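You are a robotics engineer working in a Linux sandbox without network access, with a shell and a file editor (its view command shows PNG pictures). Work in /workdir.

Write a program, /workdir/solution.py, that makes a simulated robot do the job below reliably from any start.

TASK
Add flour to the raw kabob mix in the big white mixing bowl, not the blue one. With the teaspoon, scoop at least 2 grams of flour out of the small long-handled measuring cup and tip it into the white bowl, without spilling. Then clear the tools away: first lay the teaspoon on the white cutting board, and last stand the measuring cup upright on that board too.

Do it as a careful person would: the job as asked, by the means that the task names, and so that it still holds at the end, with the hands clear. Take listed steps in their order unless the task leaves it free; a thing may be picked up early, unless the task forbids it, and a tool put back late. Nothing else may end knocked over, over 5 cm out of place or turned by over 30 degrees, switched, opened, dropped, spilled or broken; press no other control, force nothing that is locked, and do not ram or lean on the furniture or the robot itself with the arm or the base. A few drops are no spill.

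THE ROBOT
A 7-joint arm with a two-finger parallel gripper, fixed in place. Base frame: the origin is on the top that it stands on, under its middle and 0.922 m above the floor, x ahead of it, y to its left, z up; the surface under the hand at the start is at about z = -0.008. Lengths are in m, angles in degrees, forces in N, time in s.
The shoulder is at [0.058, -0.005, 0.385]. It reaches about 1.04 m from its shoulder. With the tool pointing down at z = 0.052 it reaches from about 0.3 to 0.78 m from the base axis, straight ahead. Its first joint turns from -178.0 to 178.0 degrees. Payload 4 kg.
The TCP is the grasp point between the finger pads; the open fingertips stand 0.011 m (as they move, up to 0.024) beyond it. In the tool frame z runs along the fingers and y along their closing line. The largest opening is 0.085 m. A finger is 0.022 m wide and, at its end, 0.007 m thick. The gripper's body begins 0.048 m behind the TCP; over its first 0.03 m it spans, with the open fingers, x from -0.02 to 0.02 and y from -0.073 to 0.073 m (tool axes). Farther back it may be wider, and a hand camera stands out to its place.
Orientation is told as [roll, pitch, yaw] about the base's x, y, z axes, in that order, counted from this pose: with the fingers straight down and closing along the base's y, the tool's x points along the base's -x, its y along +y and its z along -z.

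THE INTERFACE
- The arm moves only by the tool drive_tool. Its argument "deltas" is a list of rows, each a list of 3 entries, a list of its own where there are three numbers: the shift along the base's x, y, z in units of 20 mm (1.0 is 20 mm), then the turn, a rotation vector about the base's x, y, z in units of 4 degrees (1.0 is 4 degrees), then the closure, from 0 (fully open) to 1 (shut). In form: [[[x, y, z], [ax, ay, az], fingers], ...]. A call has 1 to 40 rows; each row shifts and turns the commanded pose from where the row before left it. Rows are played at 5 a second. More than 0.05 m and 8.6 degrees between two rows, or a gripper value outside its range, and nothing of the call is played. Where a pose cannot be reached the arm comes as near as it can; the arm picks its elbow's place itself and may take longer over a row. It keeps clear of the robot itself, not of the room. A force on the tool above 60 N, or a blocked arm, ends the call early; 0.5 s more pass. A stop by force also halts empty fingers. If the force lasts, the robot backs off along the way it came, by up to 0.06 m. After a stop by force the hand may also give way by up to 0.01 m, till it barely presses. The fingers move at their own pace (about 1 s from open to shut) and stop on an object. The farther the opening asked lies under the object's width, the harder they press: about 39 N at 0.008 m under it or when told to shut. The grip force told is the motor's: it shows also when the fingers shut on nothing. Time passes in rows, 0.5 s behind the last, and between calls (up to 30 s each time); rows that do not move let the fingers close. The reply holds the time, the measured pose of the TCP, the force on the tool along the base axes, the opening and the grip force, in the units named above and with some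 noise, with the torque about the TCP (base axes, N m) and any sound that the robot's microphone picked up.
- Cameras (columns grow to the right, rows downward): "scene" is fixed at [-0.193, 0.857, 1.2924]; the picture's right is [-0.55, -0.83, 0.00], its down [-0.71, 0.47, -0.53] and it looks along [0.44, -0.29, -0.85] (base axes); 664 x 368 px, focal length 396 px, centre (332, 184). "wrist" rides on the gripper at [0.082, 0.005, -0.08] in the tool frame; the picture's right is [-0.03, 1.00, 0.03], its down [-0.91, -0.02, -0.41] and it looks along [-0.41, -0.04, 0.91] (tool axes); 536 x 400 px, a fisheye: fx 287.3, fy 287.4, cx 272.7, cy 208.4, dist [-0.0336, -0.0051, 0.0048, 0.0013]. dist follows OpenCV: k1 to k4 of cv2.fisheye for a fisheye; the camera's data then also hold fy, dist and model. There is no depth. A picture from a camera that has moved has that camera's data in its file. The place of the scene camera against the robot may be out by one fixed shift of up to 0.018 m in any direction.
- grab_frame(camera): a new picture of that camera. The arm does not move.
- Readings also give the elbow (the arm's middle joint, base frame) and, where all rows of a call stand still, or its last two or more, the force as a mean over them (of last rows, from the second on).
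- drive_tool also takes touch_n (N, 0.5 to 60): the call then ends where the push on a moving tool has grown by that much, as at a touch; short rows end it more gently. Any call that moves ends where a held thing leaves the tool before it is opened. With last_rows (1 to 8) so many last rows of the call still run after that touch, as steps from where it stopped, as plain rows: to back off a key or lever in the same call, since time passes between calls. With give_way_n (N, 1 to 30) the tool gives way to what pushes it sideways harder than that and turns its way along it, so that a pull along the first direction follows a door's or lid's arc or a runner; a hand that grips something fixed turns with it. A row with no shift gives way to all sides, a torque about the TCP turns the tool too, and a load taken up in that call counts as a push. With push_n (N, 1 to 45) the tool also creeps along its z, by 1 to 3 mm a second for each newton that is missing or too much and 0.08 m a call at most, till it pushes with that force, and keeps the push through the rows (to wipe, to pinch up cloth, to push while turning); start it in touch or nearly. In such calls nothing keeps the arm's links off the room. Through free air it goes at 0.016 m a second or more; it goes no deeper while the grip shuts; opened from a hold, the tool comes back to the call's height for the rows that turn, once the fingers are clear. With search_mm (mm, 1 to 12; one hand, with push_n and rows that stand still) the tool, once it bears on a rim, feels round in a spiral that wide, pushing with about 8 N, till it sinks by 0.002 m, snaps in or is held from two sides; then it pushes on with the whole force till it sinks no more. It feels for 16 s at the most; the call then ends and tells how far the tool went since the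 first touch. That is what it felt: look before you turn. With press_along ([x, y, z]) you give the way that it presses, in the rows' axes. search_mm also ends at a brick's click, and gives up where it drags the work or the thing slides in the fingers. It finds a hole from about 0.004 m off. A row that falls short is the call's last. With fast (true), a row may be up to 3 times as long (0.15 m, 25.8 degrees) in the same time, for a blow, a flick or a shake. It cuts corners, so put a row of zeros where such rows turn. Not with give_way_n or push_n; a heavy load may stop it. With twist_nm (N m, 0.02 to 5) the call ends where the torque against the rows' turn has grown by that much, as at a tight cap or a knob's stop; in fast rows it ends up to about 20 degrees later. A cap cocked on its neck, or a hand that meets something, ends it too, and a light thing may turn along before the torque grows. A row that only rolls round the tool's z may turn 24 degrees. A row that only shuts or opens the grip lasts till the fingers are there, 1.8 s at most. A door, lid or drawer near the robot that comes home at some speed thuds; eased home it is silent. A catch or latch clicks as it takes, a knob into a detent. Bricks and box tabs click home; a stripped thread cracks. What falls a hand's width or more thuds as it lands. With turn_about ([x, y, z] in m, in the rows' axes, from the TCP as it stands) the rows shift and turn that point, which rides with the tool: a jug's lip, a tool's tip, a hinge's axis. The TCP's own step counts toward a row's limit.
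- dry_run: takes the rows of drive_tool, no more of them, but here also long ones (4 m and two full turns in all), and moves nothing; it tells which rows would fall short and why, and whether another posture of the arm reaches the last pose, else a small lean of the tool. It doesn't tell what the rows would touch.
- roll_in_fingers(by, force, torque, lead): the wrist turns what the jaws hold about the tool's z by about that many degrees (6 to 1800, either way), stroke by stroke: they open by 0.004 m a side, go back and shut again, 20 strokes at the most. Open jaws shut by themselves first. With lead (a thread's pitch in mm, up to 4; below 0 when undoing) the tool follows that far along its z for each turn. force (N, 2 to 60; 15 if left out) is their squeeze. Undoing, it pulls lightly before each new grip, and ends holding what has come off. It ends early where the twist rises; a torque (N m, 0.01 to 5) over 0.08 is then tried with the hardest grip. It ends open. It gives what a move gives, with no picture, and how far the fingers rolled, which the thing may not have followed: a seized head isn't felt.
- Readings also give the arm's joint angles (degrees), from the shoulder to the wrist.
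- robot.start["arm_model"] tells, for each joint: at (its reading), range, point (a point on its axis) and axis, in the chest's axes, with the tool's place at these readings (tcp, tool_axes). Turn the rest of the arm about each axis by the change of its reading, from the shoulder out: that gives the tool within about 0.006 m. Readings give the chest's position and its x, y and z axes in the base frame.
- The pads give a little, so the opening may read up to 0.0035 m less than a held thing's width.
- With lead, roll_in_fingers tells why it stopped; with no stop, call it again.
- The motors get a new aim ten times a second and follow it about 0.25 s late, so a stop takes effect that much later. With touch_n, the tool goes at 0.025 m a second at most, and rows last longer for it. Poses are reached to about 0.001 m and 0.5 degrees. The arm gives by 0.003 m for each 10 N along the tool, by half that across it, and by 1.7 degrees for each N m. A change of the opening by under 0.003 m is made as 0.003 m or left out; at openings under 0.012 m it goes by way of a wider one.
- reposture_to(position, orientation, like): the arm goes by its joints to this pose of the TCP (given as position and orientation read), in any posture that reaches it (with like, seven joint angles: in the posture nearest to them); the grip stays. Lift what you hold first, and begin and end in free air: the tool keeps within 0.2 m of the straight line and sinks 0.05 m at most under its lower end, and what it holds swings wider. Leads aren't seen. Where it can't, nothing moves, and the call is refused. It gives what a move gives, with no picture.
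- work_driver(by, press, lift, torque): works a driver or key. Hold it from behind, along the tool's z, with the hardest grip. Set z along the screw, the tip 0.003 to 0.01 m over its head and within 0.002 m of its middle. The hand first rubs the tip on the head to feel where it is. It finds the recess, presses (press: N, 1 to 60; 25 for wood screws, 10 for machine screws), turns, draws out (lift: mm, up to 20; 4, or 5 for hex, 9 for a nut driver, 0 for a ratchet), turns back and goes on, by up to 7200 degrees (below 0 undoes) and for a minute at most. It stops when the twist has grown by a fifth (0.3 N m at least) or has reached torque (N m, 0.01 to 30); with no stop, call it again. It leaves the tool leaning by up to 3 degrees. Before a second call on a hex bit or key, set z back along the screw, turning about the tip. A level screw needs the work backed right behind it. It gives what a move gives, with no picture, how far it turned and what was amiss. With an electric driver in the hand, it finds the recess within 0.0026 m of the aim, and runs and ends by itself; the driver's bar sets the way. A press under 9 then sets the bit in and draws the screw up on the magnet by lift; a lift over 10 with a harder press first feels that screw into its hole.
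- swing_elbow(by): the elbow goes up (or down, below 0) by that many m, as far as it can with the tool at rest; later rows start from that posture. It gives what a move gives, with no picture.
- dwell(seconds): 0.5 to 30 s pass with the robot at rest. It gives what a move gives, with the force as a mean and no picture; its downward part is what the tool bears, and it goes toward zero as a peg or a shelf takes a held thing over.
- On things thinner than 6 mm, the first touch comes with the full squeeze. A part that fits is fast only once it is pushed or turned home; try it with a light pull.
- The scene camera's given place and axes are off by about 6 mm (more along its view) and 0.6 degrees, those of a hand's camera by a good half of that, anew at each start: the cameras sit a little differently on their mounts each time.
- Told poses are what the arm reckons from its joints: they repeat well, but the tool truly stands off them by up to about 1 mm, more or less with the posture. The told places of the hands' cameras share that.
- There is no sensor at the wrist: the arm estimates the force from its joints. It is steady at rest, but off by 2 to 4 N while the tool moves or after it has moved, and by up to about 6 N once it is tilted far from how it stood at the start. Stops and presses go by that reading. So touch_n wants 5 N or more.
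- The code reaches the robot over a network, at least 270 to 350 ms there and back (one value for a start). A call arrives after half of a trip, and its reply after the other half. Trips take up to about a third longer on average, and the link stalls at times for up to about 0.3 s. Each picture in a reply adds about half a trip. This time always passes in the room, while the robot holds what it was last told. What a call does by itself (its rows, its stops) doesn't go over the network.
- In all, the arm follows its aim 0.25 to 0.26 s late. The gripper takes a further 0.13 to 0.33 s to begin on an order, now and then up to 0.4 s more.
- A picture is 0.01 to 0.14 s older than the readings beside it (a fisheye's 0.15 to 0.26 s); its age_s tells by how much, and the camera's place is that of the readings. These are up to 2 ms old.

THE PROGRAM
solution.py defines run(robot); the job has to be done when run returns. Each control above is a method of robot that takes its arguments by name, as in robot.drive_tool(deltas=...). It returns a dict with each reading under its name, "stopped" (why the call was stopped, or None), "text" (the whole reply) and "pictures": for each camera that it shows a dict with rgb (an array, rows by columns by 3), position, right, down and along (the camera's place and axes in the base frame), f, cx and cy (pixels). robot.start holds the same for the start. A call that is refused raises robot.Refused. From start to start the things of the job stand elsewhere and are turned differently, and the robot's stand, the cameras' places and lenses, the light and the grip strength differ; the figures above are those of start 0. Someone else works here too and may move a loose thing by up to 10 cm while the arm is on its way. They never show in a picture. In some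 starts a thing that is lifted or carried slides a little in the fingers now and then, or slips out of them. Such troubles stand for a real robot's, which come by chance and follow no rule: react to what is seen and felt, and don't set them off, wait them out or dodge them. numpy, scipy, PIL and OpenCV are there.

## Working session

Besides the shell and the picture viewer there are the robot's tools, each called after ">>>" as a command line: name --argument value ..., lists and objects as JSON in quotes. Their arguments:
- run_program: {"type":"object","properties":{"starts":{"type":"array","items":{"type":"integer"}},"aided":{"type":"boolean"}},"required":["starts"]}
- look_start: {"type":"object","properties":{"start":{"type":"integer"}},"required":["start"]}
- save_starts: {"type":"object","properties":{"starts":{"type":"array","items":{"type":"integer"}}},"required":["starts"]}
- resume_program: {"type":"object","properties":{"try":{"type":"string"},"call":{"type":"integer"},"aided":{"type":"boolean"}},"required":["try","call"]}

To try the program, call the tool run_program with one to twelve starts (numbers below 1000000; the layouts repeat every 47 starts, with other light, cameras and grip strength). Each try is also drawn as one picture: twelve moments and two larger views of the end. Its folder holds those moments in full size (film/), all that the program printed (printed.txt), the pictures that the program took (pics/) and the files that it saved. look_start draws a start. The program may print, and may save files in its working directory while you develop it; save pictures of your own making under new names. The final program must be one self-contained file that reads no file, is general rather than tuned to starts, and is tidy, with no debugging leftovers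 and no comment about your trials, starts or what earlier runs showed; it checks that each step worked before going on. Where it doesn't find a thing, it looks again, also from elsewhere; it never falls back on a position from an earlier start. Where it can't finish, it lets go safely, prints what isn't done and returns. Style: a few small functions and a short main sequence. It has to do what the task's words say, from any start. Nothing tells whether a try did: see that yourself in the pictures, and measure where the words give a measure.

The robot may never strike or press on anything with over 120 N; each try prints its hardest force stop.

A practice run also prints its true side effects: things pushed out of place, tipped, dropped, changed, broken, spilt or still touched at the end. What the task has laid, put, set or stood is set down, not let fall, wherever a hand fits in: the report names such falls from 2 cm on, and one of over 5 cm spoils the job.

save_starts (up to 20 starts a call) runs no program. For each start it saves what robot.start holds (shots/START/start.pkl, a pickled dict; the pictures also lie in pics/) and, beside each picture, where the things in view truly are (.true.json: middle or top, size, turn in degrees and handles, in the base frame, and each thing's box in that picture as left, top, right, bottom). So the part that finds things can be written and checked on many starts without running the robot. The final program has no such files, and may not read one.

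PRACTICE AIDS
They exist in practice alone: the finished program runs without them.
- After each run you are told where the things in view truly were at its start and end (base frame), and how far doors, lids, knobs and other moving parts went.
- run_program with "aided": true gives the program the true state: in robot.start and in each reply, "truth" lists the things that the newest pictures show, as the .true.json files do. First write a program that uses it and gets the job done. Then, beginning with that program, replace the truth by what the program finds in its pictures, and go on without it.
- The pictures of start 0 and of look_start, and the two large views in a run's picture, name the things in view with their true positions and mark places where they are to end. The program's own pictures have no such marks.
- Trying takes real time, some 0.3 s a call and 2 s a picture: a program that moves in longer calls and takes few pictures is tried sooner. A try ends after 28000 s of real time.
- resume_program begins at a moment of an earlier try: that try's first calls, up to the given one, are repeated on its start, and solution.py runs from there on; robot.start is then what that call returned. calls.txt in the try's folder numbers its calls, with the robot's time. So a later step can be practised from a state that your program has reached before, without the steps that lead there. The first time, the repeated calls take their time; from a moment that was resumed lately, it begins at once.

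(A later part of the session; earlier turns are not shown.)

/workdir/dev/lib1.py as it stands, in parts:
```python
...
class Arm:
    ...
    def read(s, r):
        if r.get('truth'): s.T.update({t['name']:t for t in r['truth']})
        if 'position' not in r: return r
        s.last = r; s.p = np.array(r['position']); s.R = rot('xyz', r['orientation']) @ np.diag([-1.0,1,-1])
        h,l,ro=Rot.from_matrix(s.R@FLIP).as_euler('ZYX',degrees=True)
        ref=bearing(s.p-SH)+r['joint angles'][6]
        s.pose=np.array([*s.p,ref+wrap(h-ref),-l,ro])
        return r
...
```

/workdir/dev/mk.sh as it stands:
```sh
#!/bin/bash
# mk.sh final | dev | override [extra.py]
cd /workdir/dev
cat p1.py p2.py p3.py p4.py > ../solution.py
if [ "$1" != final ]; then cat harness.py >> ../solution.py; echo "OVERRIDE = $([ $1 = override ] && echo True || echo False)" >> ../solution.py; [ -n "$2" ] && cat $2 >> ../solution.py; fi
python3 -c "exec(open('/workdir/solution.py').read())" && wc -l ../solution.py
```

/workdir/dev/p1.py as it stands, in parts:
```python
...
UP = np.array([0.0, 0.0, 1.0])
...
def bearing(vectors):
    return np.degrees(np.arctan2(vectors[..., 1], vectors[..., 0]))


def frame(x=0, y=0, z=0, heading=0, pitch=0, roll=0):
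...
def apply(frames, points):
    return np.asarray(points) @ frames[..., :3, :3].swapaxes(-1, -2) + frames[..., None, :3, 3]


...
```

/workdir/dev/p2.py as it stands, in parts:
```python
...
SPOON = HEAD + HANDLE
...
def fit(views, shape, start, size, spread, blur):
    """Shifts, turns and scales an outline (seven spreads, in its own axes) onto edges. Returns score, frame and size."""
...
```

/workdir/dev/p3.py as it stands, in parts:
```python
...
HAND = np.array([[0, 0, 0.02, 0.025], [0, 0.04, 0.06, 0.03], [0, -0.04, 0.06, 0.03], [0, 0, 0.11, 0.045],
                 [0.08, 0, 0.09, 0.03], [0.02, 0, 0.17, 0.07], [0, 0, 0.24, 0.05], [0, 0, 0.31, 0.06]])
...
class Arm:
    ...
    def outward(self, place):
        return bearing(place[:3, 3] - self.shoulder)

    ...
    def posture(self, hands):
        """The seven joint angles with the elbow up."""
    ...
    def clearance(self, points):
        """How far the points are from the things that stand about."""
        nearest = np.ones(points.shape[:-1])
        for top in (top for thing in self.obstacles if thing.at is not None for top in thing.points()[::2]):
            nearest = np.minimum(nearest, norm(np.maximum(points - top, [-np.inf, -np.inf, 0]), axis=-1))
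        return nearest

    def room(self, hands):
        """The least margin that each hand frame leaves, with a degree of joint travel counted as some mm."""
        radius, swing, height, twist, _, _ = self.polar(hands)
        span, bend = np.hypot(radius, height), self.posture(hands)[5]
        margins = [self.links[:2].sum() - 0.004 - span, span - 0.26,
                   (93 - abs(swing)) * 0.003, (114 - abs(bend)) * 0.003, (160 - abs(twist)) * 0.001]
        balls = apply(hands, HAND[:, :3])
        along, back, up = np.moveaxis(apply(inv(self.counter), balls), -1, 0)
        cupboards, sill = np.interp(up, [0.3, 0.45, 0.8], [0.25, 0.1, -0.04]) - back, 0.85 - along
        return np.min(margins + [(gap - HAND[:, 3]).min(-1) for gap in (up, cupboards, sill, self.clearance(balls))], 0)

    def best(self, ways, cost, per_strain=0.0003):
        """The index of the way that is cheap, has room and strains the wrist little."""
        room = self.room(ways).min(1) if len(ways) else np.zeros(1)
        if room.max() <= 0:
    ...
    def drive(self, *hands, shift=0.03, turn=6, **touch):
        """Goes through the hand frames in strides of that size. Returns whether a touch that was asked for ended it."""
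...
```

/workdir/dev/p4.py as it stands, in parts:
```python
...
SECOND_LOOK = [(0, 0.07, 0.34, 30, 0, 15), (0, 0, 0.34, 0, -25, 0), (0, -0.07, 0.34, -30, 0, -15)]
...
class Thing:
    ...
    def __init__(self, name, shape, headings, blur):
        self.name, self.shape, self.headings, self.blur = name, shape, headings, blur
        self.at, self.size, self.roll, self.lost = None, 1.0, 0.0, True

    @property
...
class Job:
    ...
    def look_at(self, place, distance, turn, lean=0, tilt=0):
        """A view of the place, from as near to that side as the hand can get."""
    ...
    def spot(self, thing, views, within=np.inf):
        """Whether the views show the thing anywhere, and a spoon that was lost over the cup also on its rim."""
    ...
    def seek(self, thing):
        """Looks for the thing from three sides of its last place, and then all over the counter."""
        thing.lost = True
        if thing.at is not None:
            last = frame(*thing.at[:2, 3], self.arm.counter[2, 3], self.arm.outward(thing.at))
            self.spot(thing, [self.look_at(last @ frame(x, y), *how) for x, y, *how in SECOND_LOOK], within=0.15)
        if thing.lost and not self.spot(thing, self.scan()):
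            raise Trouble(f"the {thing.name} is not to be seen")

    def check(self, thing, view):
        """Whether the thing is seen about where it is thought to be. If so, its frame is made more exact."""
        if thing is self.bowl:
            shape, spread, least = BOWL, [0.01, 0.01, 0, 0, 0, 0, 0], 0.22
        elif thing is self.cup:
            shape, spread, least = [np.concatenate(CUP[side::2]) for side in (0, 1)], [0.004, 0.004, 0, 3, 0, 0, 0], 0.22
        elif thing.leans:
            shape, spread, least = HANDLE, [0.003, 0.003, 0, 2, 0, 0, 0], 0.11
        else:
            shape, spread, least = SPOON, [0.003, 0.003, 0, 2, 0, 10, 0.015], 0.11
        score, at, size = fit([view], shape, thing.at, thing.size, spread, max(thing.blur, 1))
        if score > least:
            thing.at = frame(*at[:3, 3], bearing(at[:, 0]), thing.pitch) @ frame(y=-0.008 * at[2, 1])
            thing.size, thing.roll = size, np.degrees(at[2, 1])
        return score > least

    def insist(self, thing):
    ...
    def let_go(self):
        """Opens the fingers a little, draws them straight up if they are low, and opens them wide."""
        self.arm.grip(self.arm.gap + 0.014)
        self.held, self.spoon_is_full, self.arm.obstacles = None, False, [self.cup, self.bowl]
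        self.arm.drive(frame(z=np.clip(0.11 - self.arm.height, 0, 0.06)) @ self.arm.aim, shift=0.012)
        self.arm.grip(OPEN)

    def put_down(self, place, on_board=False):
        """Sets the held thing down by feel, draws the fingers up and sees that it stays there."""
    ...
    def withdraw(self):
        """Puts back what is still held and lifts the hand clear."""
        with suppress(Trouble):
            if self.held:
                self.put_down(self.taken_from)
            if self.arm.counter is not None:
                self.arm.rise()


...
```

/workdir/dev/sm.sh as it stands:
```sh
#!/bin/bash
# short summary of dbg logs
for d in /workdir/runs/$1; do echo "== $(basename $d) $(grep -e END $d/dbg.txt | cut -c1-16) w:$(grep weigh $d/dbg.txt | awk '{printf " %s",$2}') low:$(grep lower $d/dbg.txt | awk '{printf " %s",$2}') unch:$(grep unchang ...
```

```bash
cd /workdir/dev && cp p3.py old/p3_c5.py && cp p4.py old/p4_c5.py && python3 - <<'E'
s=open('p3.py').read()
s=s.replace('''        span, bend = np.hypot(radius, height), self.posture(hands)[5]
''','''        span, (_, lift, *_, bend, _) = np.hypot(radius, height), self.posture(hands)
''')
s=s.replace('''        balls = apply(hands, HAND[:, :3])
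        along, back, up = np.moveaxis(apply(inv(self.counter), balls), -1, 0)
        cupboards, sill = np.interp(up, [0.3, 0.45, 0.8], [0.25, 0.1, -0.04]) - back, 0.85 - along
        return np.min(margins + [(gap - HAND[:, 3]).min(-1) for gap in (up, cupboards, sill, self.clearance(balls))], 0)
''','''        balls = apply(hands, HAND[:, :3])
        elbow = apply(frame(*self.shoulder, swing, lift), [self.links[0] * UP])
        balls = np.concatenate([balls, (balls[..., -1:, :] + elbow) / 2, elbow], -2)
        along, back, up = np.moveaxis(apply(inv(self.counter), balls), -1, 0)
        cupboards, sill = np.interp(up, [0.3, 0.44], [0.25, 0.11]) - back, 0.85 - along
        gaps = np.min([up, cupboards, sill, self.clearance(balls)], 0) - [*HAND[:, 3], 0.06, 0.07]
        return np.min(margins + [gaps.min(-1)], 0)
''')
open('p3.py','w').write(s)
s=open('p4.py').read()
s=s.replace('''        self.at, self.size, self.roll, self.lost = None, 1.0, 0.0, True
''','''        self.at, self.size, self.roll, self.contrast, self.lost = None, 1.0, 0.0, 1.0, True
''')
s=s.replace('''        """Looks for the thing from three sides of its last place, and then all over the counter."""
        thing.lost = True
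        if thing.at is not None:
            last = frame(*thing.at[:2, 3], self.arm.counter[2, 3], self.arm.outward(thing.at))
            self.spot(thing, [self.look_at(last @ frame(x, y), *how) for x, y, *how in SECOND_LOOK], within=0.15)
''','''        """Looks from three sides of the thing's last place, then all over. If it has not moved, it counts as hard to see."""
        thing.lost, last = True, thing.at
        if last is not None:
            place = frame(*last[:2, 3], self.arm.counter[2, 3], self.arm.outward(last))
            views = [self.look_at(place @ frame(x, y), *how) for x, y, *how in SECOND_LOOK]
            if self.spot(thing, views, within=0.15) and norm(thing.at[:3, 3] - last[:3, 3]) < 0.004:
                thing.contrast *= 0.7
''')
s=s.replace('''            shape, spread, least = SPOON, [0.003, 0.003, 0, 2, 0, 10, 0.015], 0.11
        score, at, size = fit([view], shape, thing.at, thing.size, spread, max(thing.blur, 1))
        if score > least:
            thing.at = frame(*at[:3, 3], bearing(at[:, 0]), thing.pitch) @ frame(y=-0.008 * at[2, 1])
            thing.size, thing.roll = size, np.degrees(at[2, 1])
        return score > least
''','''            shape, spread, least = SPOON, [0.003, 0.003, 0, 2, 0, 10, 0.015], 0.14
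        score, at, size = fit([view], shape, thing.at, thing.size, spread, max(thing.blur, 1))
        if score < least * thing.contrast:
            return False
        thing.at = frame(*at[:3, 3], bearing(at[:, 0]), thing.pitch) @ frame(y=-0.008 * at[2, 1])
        thing.size, thing.roll = size, np.degrees(at[2, 1])
        return True
''')
s=s.replace('''        """Puts back what is still held and lifts the hand clear."""
        with suppress(Trouble):
            if self.held:
                self.put_down(self.taken_from)
            if self.arm.counter is not None:
''','''        """Puts back what is still held, or else sets it down right below, and lifts the hand clear."""
        with suppress(Trouble):
            if self.held:
                self.put_down(self.taken_from)
        with suppress(Trouble):
            if self.held and self.arm.drive(frame(z=-self.arm.height) @ self.arm.aim, shift=0.005, touch_n=7):
                self.let_go()
            if self.arm.counter is not None:
''')
open('p4.py','w').write(s)
E
cat dry.py; (OMP_NUM_THREADS=1 timeout 550 python3 dry.py 'range(18)' '[0]' > d1.txt 2>&1 & OMP_NUM_THREADS=1 timeout 550 python3 dry.py 'range(18,36)' '[0]' > d2.txt 2>&1; wait); cat d1.txt d2.txt | cut -c1-200
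```

```text
from off import *
import off, traceback
class FB(Board):
    def __init__(s,top,spoon=None):
        s.top=top; P=grid(np.eye(4),*zip(-s.HALF,s.HALF),s.STEP); x,y=P[...,0],P[...,1]
        s.bare=(x>-.195)&(x<.15)&(y>-.155)&((y<-.065)|((x<-.1)&(y<0)))
        if spoon is not None:
            for p in apply(inv(top),spoon): s.bare&=np.hypot(x-p[0],y-p[1])>.006
        s.open=s.bare|(y<-.14)
    def is_unchanged(s,v): return True
def dry(n,seed=0,verbose=False):
    j=layout(n); a=j.arm; B=a.counter; out=[]; rng=np.random.default_rng(seed*100+n); worst=[9]
    if seed:
        th=[j.spoon,j.spoon,j.cup,j.bowl][seed%4]; at0=th.at
        for _ in range(200):
            th.at=frame(*(unit(rng.uniform(0,360))*rng.uniform(.05,.1)))@at0
            q=apply(inv(B),th.points()); oth=np.concatenate([t.points() for t in (j.spoon,j.cup,j.bowl) if t is not th])
            if q[:,0].min()>.22 and q[:,0].max()<.95 and np.maximum(q[:,0]-.29,q[:,1]+.17).min()>0 and norm((th.points()[:,None]-oth)[...,:2],axis=-1).min()>.02 and norm(j.cup.at[:2,3]-j.bowl.at[:2,3])>.17 and norm(th.at[:2,3])>.28: break
        else: th.at=at0
    def setp(h):
        hd,p,r=Rotation.from_matrix(h[:3,:3]).as_euler('ZYX',degrees=True)
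        a.reading=dict(a.reading,position=h[:3,3],orientation=[-r,-p,hd-180],stopped=None); a.aim=h; return a.reading
    wr=lambda H:(H@frame(z=a.links[2]))[...,:3,3]
    def note(w):
        u,v,z=apply(inv(B),w).T; worst[0]=min(worst[0],np.maximum(.13-v,.5-z).min()-.046)
    def drive(*H,**k):
        for h in H:
            W=a.between(a.aim,h,8); note(wr(W)); sp=norm(wr(W)-a.shoulder,axis=-1)
            if sp.max()>.736 or sp.min()<.245: out.append('REACH:%s:%.3f-%.3f'%([s.name for s in traceback.extract_stack()][-2],sp.min(),sp.max()))
            setp(h)
        return False
    def rep(position,orientation,like):
        h=frame(*position,orientation[2]+180,-orientation[1],-orientation[0]); w=np.array([wr(x)-a.shoulder for x in (a.aim,h)])
        pol=np.linspace(*np.c_[norm(w[:,:2],axis=1),bearing(w),w[:,2]],12); note(np.array([r*unit(b)+z*UP for r,b,z in pol])+a.shoulder)
        if j.held and 'carry' in [s.name for s in traceback.extract_stack()]: out.append('high')
        if norm(wr(h)-a.shoulder)>.736: out.append('REPREACH')
        return setp(h)
    a.drive=drive; j.robot.reposture_to=rep
    a.lower=lambda h:(setp(h),0)[1]
    a.grip=lambda o:(a.reading.update(finger_gap=max(o,.007)),setattr(a,'opening',o))
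    j.snap=lambda **k:None; j.check=lambda *x:True; j.check_hold=lambda v:True; j.heap_colours=lambda v:None; off.weigh=lambda *x:float(sys.argv[3]) if len(sys.argv)>3 else 4
    def sb():
        top=B@BOARD_TOP; [j.look_at(top@frame(x,-.07),.34,-15) for x in (-.08,.1)]; j.board=FB(top,j.spoon.points())
    j.see_board=sb
    b0=a.best
    def best(ways,cost,**k):
        i=b0(ways,cost,**k); nm=traceback.extract_stack()[-2].name
        if nm!='look_at': out.append('%s:%d'%(nm[:4]+nm[-2:],a.room(ways[i]).min()*1000)+('(q6 %d)'%a.posture(ways[i])[5].min() if a.posture(ways[i])[5].min()<5 else ''))
        return i
    a.best=best
    for t in (j.spoon,j.cup,j.bowl): t.lost=False
    try:
        j.scan()
        for st in (j.add_flour,j.lay_spoon,j.stand_cup): j.get_ready(); st()
        j.withdraw()
    except Trouble as e: out.append('FAIL %s %s'%([s.name for s in traceback.extract_tb(e.__traceback__)][-3],e))
    print(n,seed,'cupb %.3f'%worst[0],' '.join(out),np.ravel(j.furrows),flush=True)
if __name__=='__main__':
    from multiprocessing import Pool
    cv2.setNumThreads(1)
    with Pool(2) as p: p.starmap(dry,[(n,s) for s in eval(sys.argv[2]) for n in eval(sys.argv[1])],1)
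0 0 cupb 0.119 takeon:17 scooop:26 way_ur:47 lay_on:29 planup:9 planup:34 [-80.]
1 0 cupb 0.208 takeon:19 turnon:17 takeon:17 scooop:26 way_ur:26 lay_on:24 planup:5 planup:23 [50.]
2 0 cupb 0.055 takeon:17(q6 -11) scooop:26 way_ur:32 lay_on:29 planup:10 planup:34 [-100.]
3 0 cupb 0.083 takeon:17 scooop:26 way_ur:28 lay_on:29 planup:9 planup:28 [-110.]
4 0 cupb 0.164 takeon:5 scooop:26 way_ur:44 lay_on:29 planup:9 planup:32 [-100.]
5 0 cupb 0.055 takeon:17(q6 -24) scooop:26 way_ur:23 lay_on:29 planup:7 planup:34 [-90.]
6 0 cupb 0.134 takeon:12(q6 -19) scooop:26 way_ur:37 lay_on:29 planup:9 planup:32 [-100.]
7 0 cupb 0.077 takeon:19 turnon:17 takeon:17 scooop:26 way_ur:40 lay_on:29 planup:10 planup:31 [-90.]
8 0 cupb 0.169 takeon:19 scooop:23 way_ur:31 lay_on:30 planup:7 planup:15 [-90.]
9 0 cupb 0.119 takeon:6 scooop:19 way_ur:25 lay_on:29 planup:9 planup:34 [80.]
10 0 cupb 0.137 takeon:17 scooop:26 way_ur:25 lay_on:29 planup:9 planup:34 [-100.]
11 0 cupb 0.176 takeon:17(q6 -13) scooop:25 way_ur:46 lay_on:29 planup:9 planup:17 [-90.]
12 0 cupb 0.130 takeon:17 scooop:26 way_ur:42 lay_on:29 planup:9 planup:33 [-100.]
13 0 cupb 0.119 takeon:19(q6 -37) scooop:23 way_ur:34 lay_on:30 planup:9 planup:34 [-100.]
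14 0 cupb 0.071 takeon:0 scooop:26 way_ur:36 lay_on:29 high planup:9 planup:34 [-90.]
15 0 cupb 0.131 takeon:19 turnon:17 takeon:17 scooop:20 way_ur:30 lay_on:29 planup:9 planup:25 [-80.]
16 0 cupb 0.105 takeon:19 scooop:23 way_ur:27 lay_on:30 planup:7 planup:34 [90.]
17 0 cupb 0.085 takeon:17 scooop:26 way_ur:38 lay_on:29 high planup:9 planup:34 [-60.]
18 0 cupb 0.215 takeon:17 scooop:26 way_ur:37 lay_on:29 planup:5 planup:10 [-50.]
19 0 cupb 0.083 takeon:19 turnon:17 takeon:17 scooop:26 way_ur:41 lay_on:29 planup:9 planup:34 [-100.]
20 0 cupb 0.091 takeon:13 scooop:8 way_ur:28 lay_on:30 planup:9 planup:33 [-110.]
21 0 cupb 0.094 takeon:19 turnon:17 takeon:17 scooop:26 way_ur:24 lay_on:29 planup:9 planup:31 [-100.]
22 0 cupb 0.065 takeon:19 turnon:17 takeon:17 scooop:25 way_ur:28 lay_on:29 planup:9 planup:33 [-100.]
23 0 cupb 0.124 takeon:19 scooop:16 way_ur:34 lay_on:30 planup:9 planup:27 [-50.]
24 0 cupb 0.125 takeon:19 turnon:17 takeon:17 scooop:26 way_ur:25 lay_on:29 planup:9 planup:34 [-100.]
25 0 cupb 0.089 takeon:17 scooop:11 way_ur:25 lay_on:29 planup:7 planup:25 [-90.]
27 0 cupb 0.039 takeon:19 turnon:17 high takeon:17 FAIL scoop the hand has no room []
26 0 cupb 0.122 takeon:17 scooop:20 way_ur:44 lay_on:29 planup:9 planup:32 [-100.]
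28 0 cupb 0.110 takeon:17 scooop:23 way_ur:27 lay_on:29 planup:10 planup:33 [-80.]
29 0 cupb 0.099 takeon:17(q6 -24) scooop:26 way_ur:36 lay_on:29 high planup:9 planup:33 [-100.]
30 0 cupb 0.181 takeon:19 turnon:17 takeon:17 scooop:26 way_ur:23 lay_on:29 planup:7 planup:11 [-100.]
31 0 cupb 0.178 takeon:18 scooop:25 way_ur:20 lay_on:30 planup:10 planup:33 [-60.]
32 0 cupb 0.159 takeon:17 scooop:25 way_ur:36 lay_on:29 planup:9 planup:33 [-70.]
33 0 cupb 0.110 takeon:17(q6 -12) scooop:15 way_ur:30 lay_on:29 planup:5 planup:33 [-90.]
34 0 cupb 0.056 takeon:0 scooop:23 way_ur:23 lay_on:30 planup:9 planup:34 [60.]
35 0 cupb 0.134 takeon:17 scooop:26 way_ur:18 lay_on:29 planup:10 planup:31 [-80.]
```

```bash
cd /workdir && dev/mk.sh dev
```

```text
999 ../solution.py
```

>>> run_program --starts '[94,96,100,104,105,108,112,114,116,117,118,119]'

```text
start 94: the program ran to its end; ended at 262 s after 95 calls; force stops 0; side effects: none; picture: runs/022_start94/film.png
truly, at the start (base frame, m): teaspoon middle [0.479, 0.47, -0.001], turned 1.0 degrees; measuring cup of flour middle [0.632, 0.377, 0.014], turned 33.0 degrees; mixing bowl middle [0.866, 0.24, 0.05], turned 135.0 degrees; cutting board middle [0.308, 0.732, -0.002], turned -45.0 degrees; pillar candle middle [0.728, -0.176, 0.365], turned -48.0 degrees; pastry brush middle [0.421, -0.121, -0.003], turned 137.0 degrees; potted orchid middle [0.839, -0.088, 0.502], turned -74.0 degrees; bowl of cilantro chutney middle [0.454, -0.282, 0.021], turned -45.0 degrees
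truly, at the end (base frame, m): teaspoon middle [0.154, 0.726, 0.01], turned 122.0 degrees; measuring cup of flour middle [0.277, 0.605, 0.026], turned -47.0 degrees; mixing bowl middle [0.866, 0.24, 0.05], turned 135.0 degrees; cutting board middle [0.308, 0.732, -0.002], turned -45.0 degrees; piece of green pepper middle [0.309, 0.678, 0.012], turned -47.0 degrees; short zucchini piece middle [0.269, 0.723, 0.016], turned -172.0 degrees; piece of green pepper middle [0.348, 0.641, 0.015], turned -107.0 degrees; piece of green pepper middle [0.317, 0.715, 0.017], turned -80.0 degrees; piece of green pepper middle [0.309, 0.75, 0.024], turned -92.0 degrees; piece of green pepper middle [0.338, 0.722, 0.012], turned -20.0 degrees; piece of green pepper middle [0.36, 0.697, 0.012], turned -71.0 degrees; piece of green pepper middle [0.383, 0.66, 0.016], turned -110.0 degrees; piece of green pepper middle [0.325, 0.759, 0.019], turned -131.0 degrees; piece of green pepper middle [0.259, 0.766, 0.011], turned -54.0 degrees; bamboo skewer middle [0.383, 0.572, 0.005], turned 47.0 degrees; tomato wedge middle [0.403, 0.646, 0.017], turned 115.0 degrees

start 96: the program ran to its end; ended at 422 s after 158 calls; force stops 0; side effects: none; picture: runs/022_start96/film.png
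truly, at the start (base frame, m): teaspoon middle [0.59, 0.416, -0.001], turned 37.0 degrees; measuring cup of flour middle [0.645, 0.229, 0.015], turned 41.0 degrees; mixing bowl middle [0.862, 0.058, 0.051], turned 74.0 degrees; cutting board middle [0.351, 0.677, -0.002], turned -50.0 degrees; pillar candle middle [0.7, -0.298, 0.379], turned -45.0 degrees; potted orchid middle [0.812, -0.212, 0.514], turned -20.0 degrees; pastry brush middle [0.408, -0.167, -0.002], turned 93.0 degrees; raw kabob mix middle [0.861, 0.057, 0.018]
truly, at the end (base frame, m): teaspoon middle [0.179, 0.684, 0.011], turned 129.0 degrees; measuring cup of flour middle [0.265, 0.612, 0.027], turned 115.0 degrees; mixing bowl middle [0.862, 0.058, 0.051], turned 74.0 degrees; cutting board middle [0.351, 0.677, -0.002], turned -50.0 degrees; piece of green pepper middle [0.348, 0.62, 0.013], turned -53.0 degrees; short zucchini piece middle [0.31, 0.672, 0.016], turned -178.0 degrees; piece of green pepper middle [0.386, 0.577, 0.015], turned -112.0 degrees; piece of green pepper middle [0.359, 0.66, 0.017], turned -86.0 degrees; piece of green pepper middle [0.355, 0.697, 0.023], turned -99.0 degrees; piece of green pepper middle [0.382, 0.664, 0.013], turned -26.0 degrees; piece of green pepper middle [0.403, 0.636, 0.012], turned -75.0 degrees; piece of green pepper middle [0.425, 0.593, 0.016], turned -115.0 degrees; piece of green pepper middle [0.305, 0.718, 0.012], turned -57.0 degrees; piece of green pepper middle [0.374, 0.705, 0.017], turned -133.0 degrees; piece of green pepper middle [0.355, 0.728, 0.014], turned -123.0 degrees; bamboo skewer middle [0.416, 0.501, 0.006], turned 41.0 degrees

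start 100: the program ran to its end; ended at 361 s after 133 calls; force stops 0; side effects: none; picture: runs/022_start100/film.png
truly, at the start (base frame, m): teaspoon middle [0.415, 0.506, 0.001], turned 51.0 degrees; measuring cup of flour middle [0.505, 0.438, 0.016], turned 7.0 degrees; mixing bowl middle [0.695, 0.215, 0.051], turned 46.0 degrees; cutting board middle [0.214, 0.784, 0.0], turned -38.0 degrees; bamboo skewer middle [0.314, 0.619, 0.008], turned 52.0 degrees; bamboo skewer middle [0.311, 0.625, 0.008], turned 53.0 degrees; bamboo skewer middle [0.307, 0.632, 0.008], turned 53.0 degrees; piece of green pepper middle [0.264, 0.697, 0.017], turned -100.0 degrees; bamboo skewer middle [0.323, 0.619, 0.008], turned 51.0 degrees; bamboo skewer middle [0.327, 0.612, 0.008], turned 50.0 degrees; piece of green pepper middle [0.221, 0.729, 0.014], turned -41.0 degrees; short zucchini piece middle [0.176, 0.77, 0.018], turned -166.0 degrees; piece of green pepper middle [0.224, 0.77, 0.019], turned -73.0 degrees; piece of green pepper middle [0.299, 0.721, 0.017], turned -103.0 degrees; tomato wedge middle [0.32, 0.71, 0.019], turned 122.0 degrees; piece of green pepper middle [0.271, 0.756, 0.014], turned -63.0 degrees
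truly, at the end (base frame, m): teaspoon middle [0.056, 0.755, 0.013], turned 130.0 degrees; measuring cup of flour middle [0.182, 0.664, 0.028], turned -33.0 degrees; mixing bowl middle [0.695, 0.215, 0.051], turned 46.0 degrees; cutting board middle [0.214, 0.784, 0.0], turned -38.0 degrees; piece of green pepper middle [0.221, 0.729, 0.014], turned -41.0 degrees; short zucchini piece middle [0.176, 0.77, 0.018], turned -166.0 degrees; piece of green pepper middle [0.264, 0.697, 0.017], turned -100.0 degrees; piece of green pepper middle [0.224, 0.77, 0.019], turned -73.0 degrees; piece of green pepper middle [0.214, 0.803, 0.024], turned -85.0 degrees; piece of green pepper middle [0.245, 0.779, 0.014], turned -14.0 degrees; piece of green pepper middle [0.162, 0.813, 0.014], turned -45.0 degrees; piece of green pepper middle [0.271, 0.756, 0.014], turned -63.0 degrees; piece of green pepper middle [0.299, 0.721, 0.017], turned -103.0 degrees; piece of green pepper middle [0.23, 0.815, 0.019], turned -123.0 degrees; piece of green pepper middle [0.208, 0.833, 0.017], turned -111.0 degrees; bamboo skewer middle [0.307, 0.632, 0.008], turned 53.0 degrees

start 104: the program ran to its end; ended at 206 s after 78 calls; force stops 0; side effects: none; picture: runs/022_start104/film.png
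truly, at the start (base frame, m): teaspoon middle [0.6, 0.498, 0.005], turned -27.0 degrees; measuring cup of flour middle [0.574, 0.343, 0.02], turned -20.0 degrees; mixing bowl middle [0.724, 0.144, 0.056], turned 34.0 degrees; cutting board middle [0.341, 0.76, 0.004], turned -47.0 degrees; raw kabob mix middle [0.723, 0.144, 0.024]
truly, at the end (base frame, m): teaspoon middle [0.182, 0.757, 0.017], turned 133.0 degrees; measuring cup of flour middle [0.308, 0.635, 0.032], turned -47.0 degrees; mixing bowl middle [0.724, 0.144, 0.056], turned 34.0 degrees; cutting board middle [0.341, 0.76, 0.004], turned -47.0 degrees; piece of green pepper middle [0.342, 0.704, 0.019], turned -49.0 degrees; short zucchini piece middle [0.302, 0.753, 0.023], turned -175.0 degrees; piece of green pepper middle [0.382, 0.664, 0.021], turned -108.0 degrees; piece of green pepper middle [0.35, 0.743, 0.023], turned -83.0 degrees; piece of green pepper middle [0.343, 0.779, 0.03], turned -93.0 degrees; piece of green pepper middle [0.372, 0.748, 0.018], turned -22.0 degrees; piece of green pepper middle [0.395, 0.721, 0.019], turned -72.0 degrees; piece of green pepper middle [0.419, 0.681, 0.022], turned -111.0 degrees; piece of green pepper middle [0.359, 0.788, 0.025], turned -132.0 degrees; piece of green pepper middle [0.293, 0.798, 0.018], turned -55.0 degrees; tomato wedge middle [0.439, 0.666, 0.024], turned 113.0 degrees; piece of green pepper middle [0.341, 0.81, 0.021], turned -119.0 degrees

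start 105: the program ran to its end; ended at 240 s after 91 calls; force stops 0; side effects: none; picture: runs/022_start105/film.png
truly, at the start (base frame, m): teaspoon middle [0.457, 0.534, 0.004], turned 42.0 degrees; measuring cup of flour middle [0.535, 0.461, 0.019], turned 100.0 degrees; mixing bowl middle [0.729, 0.244, 0.054], turned -100.0 degrees; cutting board middle [0.254, 0.83, 0.003], turned -39.0 degrees; raw kabob mix middle [0.729, 0.244, 0.023]; pastry brush middle [0.495, -0.009, 0.003], turned 134.0 degrees; bamboo skewer middle [0.368, 0.657, 0.011], turned 49.0 degrees; bamboo skewer middle [0.365, 0.663, 0.011], turned 50.0 degrees
truly, at the end (base frame, m): teaspoon middle [0.099, 0.816, 0.016], turned 130.0 degrees; measuring cup of flour middle [0.23, 0.718, 0.031], turned -26.0 degrees; mixing bowl middle [0.729, 0.244, 0.054], turned -100.0 degrees; cutting board middle [0.254, 0.83, 0.003], turned -39.0 degrees; piece of green pepper middle [0.262, 0.776, 0.017], turned -41.0 degrees; short zucchini piece middle [0.216, 0.817, 0.021], turned -167.0 degrees; piece of green pepper middle [0.305, 0.743, 0.019], turned -101.0 degrees; piece of green pepper middle [0.266, 0.814, 0.022], turned -72.0 degrees; piece of green pepper middle [0.254, 0.848, 0.028], turned -84.0 degrees; piece of green pepper middle [0.286, 0.824, 0.017], turned -15.0 degrees; piece of green pepper middle [0.311, 0.8, 0.017], turned -64.0 degrees; piece of green pepper middle [0.202, 0.859, 0.017], turned -47.0 degrees; piece of green pepper middle [0.339, 0.764, 0.02], turned -104.0 degrees; piece of green pepper middle [0.27, 0.86, 0.022], turned -121.0 degrees; bamboo skewer middle [0.348, 0.677, 0.011], turned 53.0 degrees; piece of green pepper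 middle [0.247, 0.877, 0.02], turned -111.0 degrees

start 108: the program ran to its end; ended at 506 s after 192 calls; force stops 0; side effects: none; picture: runs/022_start108/film.png
truly, at the start (base frame, m): teaspoon middle [0.444, 0.236, 0.002], turned -176.0 degrees; measuring cup of flour middle [0.67, 0.313, 0.017], turned 12.0 degrees; mixing bowl middle [0.673, 0.001, 0.053], turned 119.0 degrees; cutting board middle [0.375, 0.684, 0.001], turned -51.0 degrees; bamboo skewer middle [0.437, 0.497, 0.009], turned 39.0 degrees; bamboo skewer middle [0.435, 0.504, 0.009], turned 40.0 degrees; bamboo skewer middle [0.448, 0.488, 0.009], turned 37.0 degrees; bamboo skewer middle [0.433, 0.512, 0.009], turned 40.0 degrees; bamboo skewer middle [0.446, 0.495, 0.009], turned 38.0 degrees; piece of green pepper middle [0.405, 0.586, 0.019], turned -113.0 degrees; piece of green pepper middle [0.369, 0.628, 0.015], turned -54.0 degrees; piece of green pepper middle [0.444, 0.601, 0.019], turned -116.0 degrees; tomato wedge middle [0.463, 0.585, 0.021], turned 109.0 degrees; short zucchini piece middle [0.334, 0.679, 0.02], turned -179.0 degrees; piece of green pepper middle [0.424, 0.643, 0.015], turned -76.0 degrees; piece of green pepper middle [0.38, 0.667, 0.02], turned -87.0 degrees
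truly, at the end (base frame, m): teaspoon middle [0.208, 0.695, 0.014], turned 128.0 degrees; measuring cup of flour middle [0.317, 0.57, 0.029], turned -52.0 degrees; mixing bowl middle [0.673, 0.001, 0.053], turned 119.0 degrees; cutting board middle [0.375, 0.684, 0.001], turned -51.0 degrees; short zucchini piece middle [0.334, 0.679, 0.02], turned -179.0 degrees; piece of green pepper middle [0.369, 0.628, 0.015], turned -54.0 degrees; piece of green pepper middle [0.38, 0.667, 0.02], turned -87.0 degrees; piece of green pepper middle [0.405, 0.586, 0.019], turned -113.0 degrees; piece of green pepper middle [0.378, 0.703, 0.025], turned -98.0 degrees; piece of green pepper middle [0.404, 0.671, 0.015], turned -27.0 degrees; piece of green pepper middle [0.33, 0.725, 0.015], turned -58.0 degrees; piece of green pepper middle [0.424, 0.643, 0.015], turned -76.0 degrees; piece of green pepper middle [0.397, 0.711, 0.021], turned -137.0 degrees; piece of green pepper middle [0.444, 0.601, 0.019], turned -116.0 degrees; piece of green pepper middle [0.379, 0.734, 0.017], turned -124.0 degrees; tomato wedge middle [0.463, 0.585, 0.021], turned 109.0 degrees

start 112: the program ran to its end; ended at 290 s after 104 calls; force stops 0; side effects: none; picture: runs/022_start112/film.png
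truly, at the start (base frame, m): teaspoon middle [0.546, 0.567, 0.006], turned 25.0 degrees; measuring cup of flour middle [0.515, 0.385, 0.021], turned 128.0 degrees; mixing bowl middle [0.826, 0.391, 0.055], turned 50.0 degrees; cutting board middle [0.336, 0.842, 0.005], turned -43.0 degrees
truly, at the end (base frame, m): teaspoon middle [0.213, 0.858, 0.018], turned 77.0 degrees; measuring cup of flour middle [0.299, 0.705, 0.032], turned 153.0 degrees; mixing bowl middle [0.826, 0.391, 0.055], turned 50.0 degrees; cutting board middle [0.336, 0.842, 0.005], turned -43.0 degrees; piece of green pepper middle [0.381, 0.752, 0.022], turned -104.0 degrees; bamboo skewer middle [0.42, 0.684, 0.013], turned 49.0 degrees; bamboo skewer middle [0.423, 0.677, 0.013], turned 48.0 degrees; bamboo skewer middle [0.426, 0.67, 0.013], turned 47.0 degrees; bamboo skewer middle [0.435, 0.67, 0.013], turned 46.0 degrees; bamboo skewer middle [0.438, 0.663, 0.013], turned 46.0 degrees; piece of green pepper middle [0.34, 0.788, 0.019], turned -45.0 degrees; piece of green pepper middle [0.417, 0.772, 0.022], turned -107.0 degrees; tomato wedge middle [0.437, 0.759, 0.025], turned 117.0 degrees; piece of green pepper middle [0.345, 0.827, 0.024], turned -79.0 degrees; piece of green pepper middle [0.391, 0.809, 0.019], turned -68.0 degrees; short zucchini piece middle [0.297, 0.832, 0.023], turned -170.0 degrees

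start 114: the program ran to its end; ended at 269 s after 105 calls; force stops 0; side effects: none; picture: runs/022_start114/film.png
truly, at the start (base frame, m): teaspoon middle [0.487, 0.481, 0.004], turned 58.0 degrees; measuring cup of flour middle [0.572, 0.43, 0.019], turned -151.0 degrees; mixing bowl middle [0.778, 0.302, 0.054], turned -42.0 degrees; cutting board middle [0.296, 0.773, 0.002], turned -43.0 degrees; short zucchini piece middle [0.257, 0.763, 0.021], turned -171.0 degrees; piece of green pepper middle [0.299, 0.718, 0.017], turned -45.0 degrees; piece of green pepper middle [0.341, 0.681, 0.019], turned -105.0 degrees; piece of green pepper middle [0.246, 0.807, 0.016], turned -50.0 degrees; piece of green pepper middle [0.304, 0.757, 0.021], turned -79.0 degrees; bamboo skewer middle [0.381, 0.612, 0.01], turned 49.0 degrees; bamboo skewer middle [0.384, 0.605, 0.01], turned 48.0 degrees; bamboo skewer middle [0.387, 0.598, 0.01], turned 47.0 degrees; piece of green pepper middle [0.296, 0.792, 0.027], turned -91.0 degrees; bamboo skewer middle [0.396, 0.597, 0.01], turned 46.0 degrees; piece of green pepper middle [0.327, 0.764, 0.016], turned -19.0 degrees; bamboo skewer middle [0.399, 0.59, 0.01], turned 45.0 degrees
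truly, at the end (base frame, m): teaspoon middle [0.144, 0.754, 0.015], turned 134.0 degrees; measuring cup of flour middle [0.266, 0.647, 0.03], turned -45.0 degrees; mixing bowl middle [0.778, 0.302, 0.054], turned -42.0 degrees; cutting board middle [0.296, 0.773, 0.002], turned -43.0 degrees; piece of green pepper middle [0.299, 0.718, 0.017], turned -45.0 degrees; short zucchini piece middle [0.257, 0.763, 0.021], turned -171.0 degrees; piece of green pepper middle [0.341, 0.681, 0.019], turned -105.0 degrees; piece of green pepper middle [0.305, 0.757, 0.021], turned -79.0 degrees; piece of green pepper middle [0.296, 0.792, 0.027], turned -91.0 degrees; piece of green pepper middle [0.327, 0.764, 0.016], turned -19.0 degrees; piece of green pepper middle [0.351, 0.739, 0.016], turned -68.0 degrees; piece of green pepper middle [0.377, 0.701, 0.02], turned -108.0 degrees; piece of green pepper middle [0.246, 0.807, 0.016], turned -50.0 degrees; piece of green pepper middle [0.313, 0.802, 0.022], turned -128.0 degrees; piece of green pepper middle [0.292, 0.822, 0.019], turned -115.0 degrees; tomato wedge middle [0.398, 0.687, 0.022], turned 117.0 degrees

start 116: the program ran to its end; ended at 317 s after 113 calls; force stops 0; side effects: none; picture: runs/022_start116/film.png
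truly, at the start (base frame, m): teaspoon middle [0.495, 0.469, 0.006], turned -155.0 degrees; measuring cup of flour middle [0.613, 0.407, 0.021], turned 176.0 degrees; mixing bowl middle [0.801, 0.2, 0.055], turned 100.0 degrees; cutting board middle [0.317, 0.731, 0.004], turned -47.0 degrees; pillar candle middle [0.716, -0.199, 0.364], turned -92.0 degrees; pastry brush middle [0.388, -0.093, 0.005], turned 125.0 degrees; potted orchid middle [0.829, -0.095, 0.497], turned -50.0 degrees; bowl of cilantro chutney middle [0.432, -0.264, 0.027], turned -47.0 degrees; raw kabob mix middle [0.801, 0.2, 0.024]
truly, at the end (base frame, m): teaspoon middle [0.169, 0.724, 0.017], turned 134.0 degrees; measuring cup of flour middle [0.285, 0.612, 0.032], turned -48.0 degrees; mixing bowl middle [0.801, 0.2, 0.055], turned 100.0 degrees; cutting board middle [0.317, 0.731, 0.004], turned -47.0 degrees; piece of green pepper middle [0.315, 0.679, 0.018], turned -49.0 degrees; short zucchini piece middle [0.278, 0.722, 0.022], turned -173.0 degrees; piece of green pepper middle [0.352, 0.642, 0.021], turned -108.0 degrees; piece of green pepper middle [0.322, 0.716, 0.024], turned -82.0 degrees; piece of green pepper middle [0.317, 0.75, 0.032], turned -92.0 degrees; piece of green pepper middle [0.344, 0.723, 0.019], turned -22.0 degrees; piece of green pepper middle [0.366, 0.697, 0.018], turned -72.0 degrees; piece of green pepper middle [0.387, 0.66, 0.022], turned -111.0 degrees; piece of green pepper middle [0.334, 0.76, 0.027], turned -133.0 degrees; piece of green pepper middle [0.271, 0.765, 0.018], turned -54.0 degrees; bamboo skewer middle [0.383, 0.575, 0.012], turned 45.0 degrees; tomato wedge middle [0.406, 0.646, 0.023], turned 113.0 degrees

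start 117: the program ran to its end; ended at 242 s after 90 calls; force stops 0; side effects: none; picture: runs/022_start117/film.png
truly, at the start (base frame, m): teaspoon middle [0.489, 0.511, 0.002], turned 36.0 degrees; measuring cup of flour middle [0.501, 0.368, 0.017], turned -120.0 degrees; mixing bowl middle [0.665, 0.228, 0.052], turned 148.0 degrees; cutting board middle [0.263, 0.793, 0.0], turned -42.0 degrees; pastry brush middle [0.457, -0.041, 0.0], turned 156.0 degrees; raw kabob mix middle [0.665, 0.228, 0.02]
truly, at the end (base frame, m): teaspoon middle [0.112, 0.784, 0.013], turned 130.0 degrees; measuring cup of flour middle [0.231, 0.674, 0.028], turned -42.0 degrees; mixing bowl middle [0.665, 0.228, 0.052], turned 148.0 degrees; cutting board middle [0.263, 0.793, 0.0], turned -42.0 degrees; piece of green pepper middle [0.267, 0.74, 0.014], turned -44.0 degrees; short zucchini piece middle [0.225, 0.782, 0.019], turned -169.0 degrees; piece of green pepper middle [0.308, 0.705, 0.016], turned -103.0 degrees; piece of green pepper middle [0.274, 0.777, 0.02], turned -74.0 degrees; piece of green pepper middle [0.265, 0.814, 0.027], turned -89.0 degrees; piece of green pepper middle [0.291, 0.787, 0.014], turned -17.0 degrees; piece of green pepper middle [0.315, 0.761, 0.014], turned -68.0 degrees; piece of green pepper middle [0.342, 0.726, 0.017], turned -106.0 degrees; piece of green pepper middle [0.211, 0.826, 0.014], turned -50.0 degrees; piece of green pepper middle [0.277, 0.822, 0.02], turned -128.0 degrees; bamboo skewer middle [0.348, 0.639, 0.007], turned 50.0 degrees; bamboo skewer middle [0.351, 0.632, 0.007], turned 49.0 degrees

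start 118: the program ran to its end; ended at 261 s after 96 calls; force stops 0; side effects: none; picture: runs/022_start118/film.png
truly, at the start (base frame, m): teaspoon middle [0.5, 0.524, 0.0], turned 180.0 degrees; measuring cup of flour middle [0.651, 0.397, 0.014], turned 60.0 degrees; mixing bowl middle [0.576, 0.095, 0.049], turned 69.0 degrees; cutting board middle [0.3, 0.783, -0.002], turned -44.0 degrees; bamboo skewer middle [0.379, 0.618, 0.006], turned 46.0 degrees; bamboo skewer middle [0.39, 0.611, 0.006], turned 44.0 degrees; bamboo skewer middle [0.376, 0.625, 0.006], turned 47.0 degrees; bamboo skewer middle [0.388, 0.618, 0.006], turned 45.0 degrees; bamboo skewer middle [0.374, 0.631, 0.006], turned 48.0 degrees; piece of green pepper middle [0.339, 0.697, 0.014], turned -106.0 degrees; piece of green pepper middle [0.301, 0.731, 0.012], turned -46.0 degrees; piece of green pepper middle [0.373, 0.716, 0.015], turned -109.0 degrees; tomato wedge middle [0.392, 0.703, 0.017], turned 116.0 degrees; piece of green pepper middle [0.351, 0.751, 0.012], turned -70.0 degrees; piece of green pepper middle [0.309, 0.767, 0.017], turned -77.0 degrees; short zucchini piece middle [0.263, 0.774, 0.016], turned -172.0 degrees
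truly, at the end (base frame, m): teaspoon middle [0.161, 0.78, 0.011], turned 137.0 degrees; measuring cup of flour middle [0.23, 0.687, 0.025], turned 152.0 degrees; mixing bowl middle [0.576, 0.095, 0.049], turned 69.0 degrees; cutting board middle [0.3, 0.783, -0.002], turned -44.0 degrees; piece of green pepper middle [0.301, 0.731, 0.012], turned -46.0 degrees; piece of green pepper middle [0.339, 0.697, 0.014], turned -106.0 degrees; short zucchini piece middle [0.263, 0.774, 0.016], turned -172.0 degrees; piece of green pepper middle [0.309, 0.767, 0.017], turned -77.0 degrees; piece of green pepper middle [0.373, 0.716, 0.015], turned -109.0 degrees; piece of green pepper middle [0.302, 0.801, 0.024], turned -89.0 degrees; piece of green pepper middle [0.351, 0.751, 0.012], turned -70.0 degrees; piece of green pepper middle [0.329, 0.775, 0.012], turned -20.0 degrees; bamboo skewer middle [0.374, 0.631, 0.006], turned 48.0 degrees; bamboo skewer middle [0.376, 0.625, 0.006], turned 47.0 degrees; tomato wedge middle [0.392, 0.703, 0.017], turned 116.0 degrees; bamboo skewer middle [0.379, 0.618, 0.006], turned 46.0 degrees

start 119: the program ran to its end; ended at 265 s after 95 calls; force stops 0; side effects: none; picture: runs/022_start119/film.png
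truly, at the start (base frame, m): teaspoon middle [0.466, 0.367, -0.003], turned 149.0 degrees; measuring cup of flour middle [0.666, 0.41, 0.012], turned 149.0 degrees; mixing bowl middle [0.824, 0.201, 0.046], turned -142.0 degrees; cutting board middle [0.304, 0.755, -0.004], turned -44.0 degrees; pillar candle middle [0.749, -0.137, 0.354], turned -48.0 degrees; pastry brush middle [0.434, -0.054, -0.004], turned 117.0 degrees; potted orchid middle [0.854, -0.053, 0.488], turned 8.0 degrees; bowl of cilantro chutney middle [0.471, -0.231, 0.019], turned -44.0 degrees; raw kabob mix middle [0.824, 0.201, 0.015]
truly, at the end (base frame, m): teaspoon middle [0.154, 0.743, 0.008], turned 125.0 degrees; measuring cup of flour middle [0.284, 0.636, 0.023], turned -30.0 degrees; mixing bowl middle [0.824, 0.201, 0.046], turned -142.0 degrees; cutting board middle [0.304, 0.755, -0.004], turned -44.0 degrees; piece of green pepper middle [0.306, 0.701, 0.009], turned -46.0 degrees; short zucchini piece middle [0.265, 0.745, 0.013], turned -171.0 degrees; piece of green pepper middle [0.346, 0.664, 0.011], turned -105.0 degrees; piece of green pepper middle [0.312, 0.739, 0.014], turned -79.0 degrees; piece of green pepper middle [0.305, 0.774, 0.02], turned -90.0 degrees; piece of green pepper middle [0.334, 0.746, 0.01], turned -19.0 degrees; piece of green pepper middle [0.358, 0.721, 0.01], turned -69.0 degrees; piece of green pepper middle [0.382, 0.684, 0.012], turned -107.0 degrees; piece of green pepper middle [0.256, 0.788, 0.009], turned -50.0 degrees; piece of green pepper middle [0.322, 0.784, 0.015], turned -129.0 degrees; bamboo skewer middle [0.383, 0.596, 0.003], turned 48.0 degrees; tomato wedge middle [0.402, 0.671, 0.015], turned 116.0 degrees
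```

```bash
cd /workdir; dev/sm.sh '022*' | cut -c1-200; ls runs/022_start94/film
```

```text
== 022_start100 END 360.4 5.2898 w: 2.67 0.75 1.87 low: 0.5 -0.9 0.1 1.5 23.9 unch: 1.0 0.95 z: -0.0054 {}
   #9 take_spoon/lift/insist     STOPPED drive_tool stopped in row 5: the held thing left the tool; the commanded pose is now the measured one [68.3, 56.9, 17.7, 109.3, 27.3, -19.0, -39.9]
   #9 take_spoon/lift/insist Trouble: stopped in row 5: the held thing left the tool; the commanded pose is now the measured one
== 022_start104 END 205.9 4.6672 w: 4.67 low: 0.4 1.0 0.8 unch: 0.98 0.95 z: -0.0017 {}
== 022_start105 END 239.4 4.5013 w: 3.13 1.37 low: 0.5 -0.1 1.0 unch: 0.99 0.98 z: -0.0033 {}
== 022_start108 END 505.9 4.2419 w: 3.15 1.09 low: 6.4 -1.0 1.3 0.2 0.3 0.3 -0.4 0.8 0.1 0.3 unch: 0.99 0.96 z: -0.0046 {}
   #8 take_spoon/reach_for/insist Trouble: the fingers came down on something
   #9 take_spoon/reach_for/insist     check teaspoon False [0.03] (array([ 0.397, -0.226]), 0.996) 5
   #9 take_spoon/reach_for/insist Trouble: the teaspoon is not where it was
   #23 take_spoon/lift/insist     STOPPED drive_tool stopped in row 5: the held thing left the tool; the commanded pose is now the measured one [12.9, 48.8, -1.8, 78.4, -28.5, 26.5, 49.0]
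   #23 take_spoon/lift/insist Trouble: stopped in row 5: the held thing left the tool; the commanded pose is now the measured one
   #32 attempt/add_flour/pour     STOPPED drive_tool stopped in row 5: the held thing left the tool; the commanded pose is now the measured one [66.2, 60.0, -2.2, 64.7, -30.0, 45.5, 79.5]
   #32 attempt/add_flour/pour     TEXT drive_tool heard: thud [66.2, 60.0, -2.2, 64.7, -30.0, 45.5, 79.5]
   #32 attempt/add_flour/pour Trouble: stopped in row 5: the held thing left the tool; the commanded pose is now the measured one
== 022_start112 END 290.1 4.4173 w: 2.24 0.89 1.29 low: -0.0 -1.5 0.4 unch: 0.95 0.95 z: -0.0007 {}
== 022_start114 END 269.0 4.1695 w: 4.17 low: 0.1 0.1 2.8 0.5 unch: 0.99 0.96 z: -0.003 {}
   #9 take_spoon/lift/insist     STOPPED drive_tool stopped in row 6: the held thing left the tool; the commanded pose is now the measured one [42.0, 55.9, -5.4, 94.7, -11.4, 6.5, 25.4]
   #9 take_spoon/lift/insist Trouble: stopped in row 6: the held thing left the tool; the commanded pose is now the measured one
   #14 take_spoon/lift/insist     REFUSED reposture_to it found no way there; nothing moved
== 022_start116 END 317.1 4.2370 w: 2.94 1.3 low: -0.2 0.4 -1.2 -0.1 0.6 0.1 unch: 1.0 0.93 z: -0.0007 {}
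== 022_start117 END 242.3 4.8165 w: 3.27 1.54 low: -0.8 0.7 0.0 unch: 1.0 0.95 z: -0.0042 {}
== 022_start118 END 260.6 3.5041 w: 3.5 low: 0.4 0.0 0.3 0.1 -0.1 unch: 0.98 0.94 z: -0.0075 {}
== 022_start119 END 265.0 4.4744 w: 2.43 2.04 low: 0.7 0.7 -0.1 unch: 0.99 0.96 z: -0.01 {}
   #9 take_spoon/lift/insist     REFUSED reposture_to it found no way there; nothing moved
== 022_start94 END 261.9 4.1313 w: 3.47 0.66 low: -0.4 0.9 1.5 -0.1 unch: 0.99 0.94 z: -0.0083 {}
== 022_start96 END 422.0 5.7062 w: 3.14 2.57 low: 0.6 0.7 -0.5 0.7 0.5 0.7 1.5 1.0 unch: 0.99 0.95 z: -0.0086 {}
   #9 take_spoon/lift/insist     check teaspoon False [0.04] (array([0.364, 0.011]), 1.023) -2
   #9 take_spoon/lift/insist Trouble: the teaspoon is not where it was
   #14 take_spoon/lift/insist     STOPPED drive_tool stopped in row 7: the held thing left the tool; the commanded pose is now the measured one [26.8, 57.1, -8.0, 100.1, -13.7, -8.9, 22.9]
   #14 take_spoon/lift/insist Trouble: stopped in row 7: the held thing left the tool; the commanded pose is now the measured one
00_0s.png
01_17s.png
02_29s.png
03_58s.png
04_77s.png
05_91s.png
06_112s.png
07_136s.png
08_168s.png
09_203s.png
10_229s.png
11_262s.png
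```

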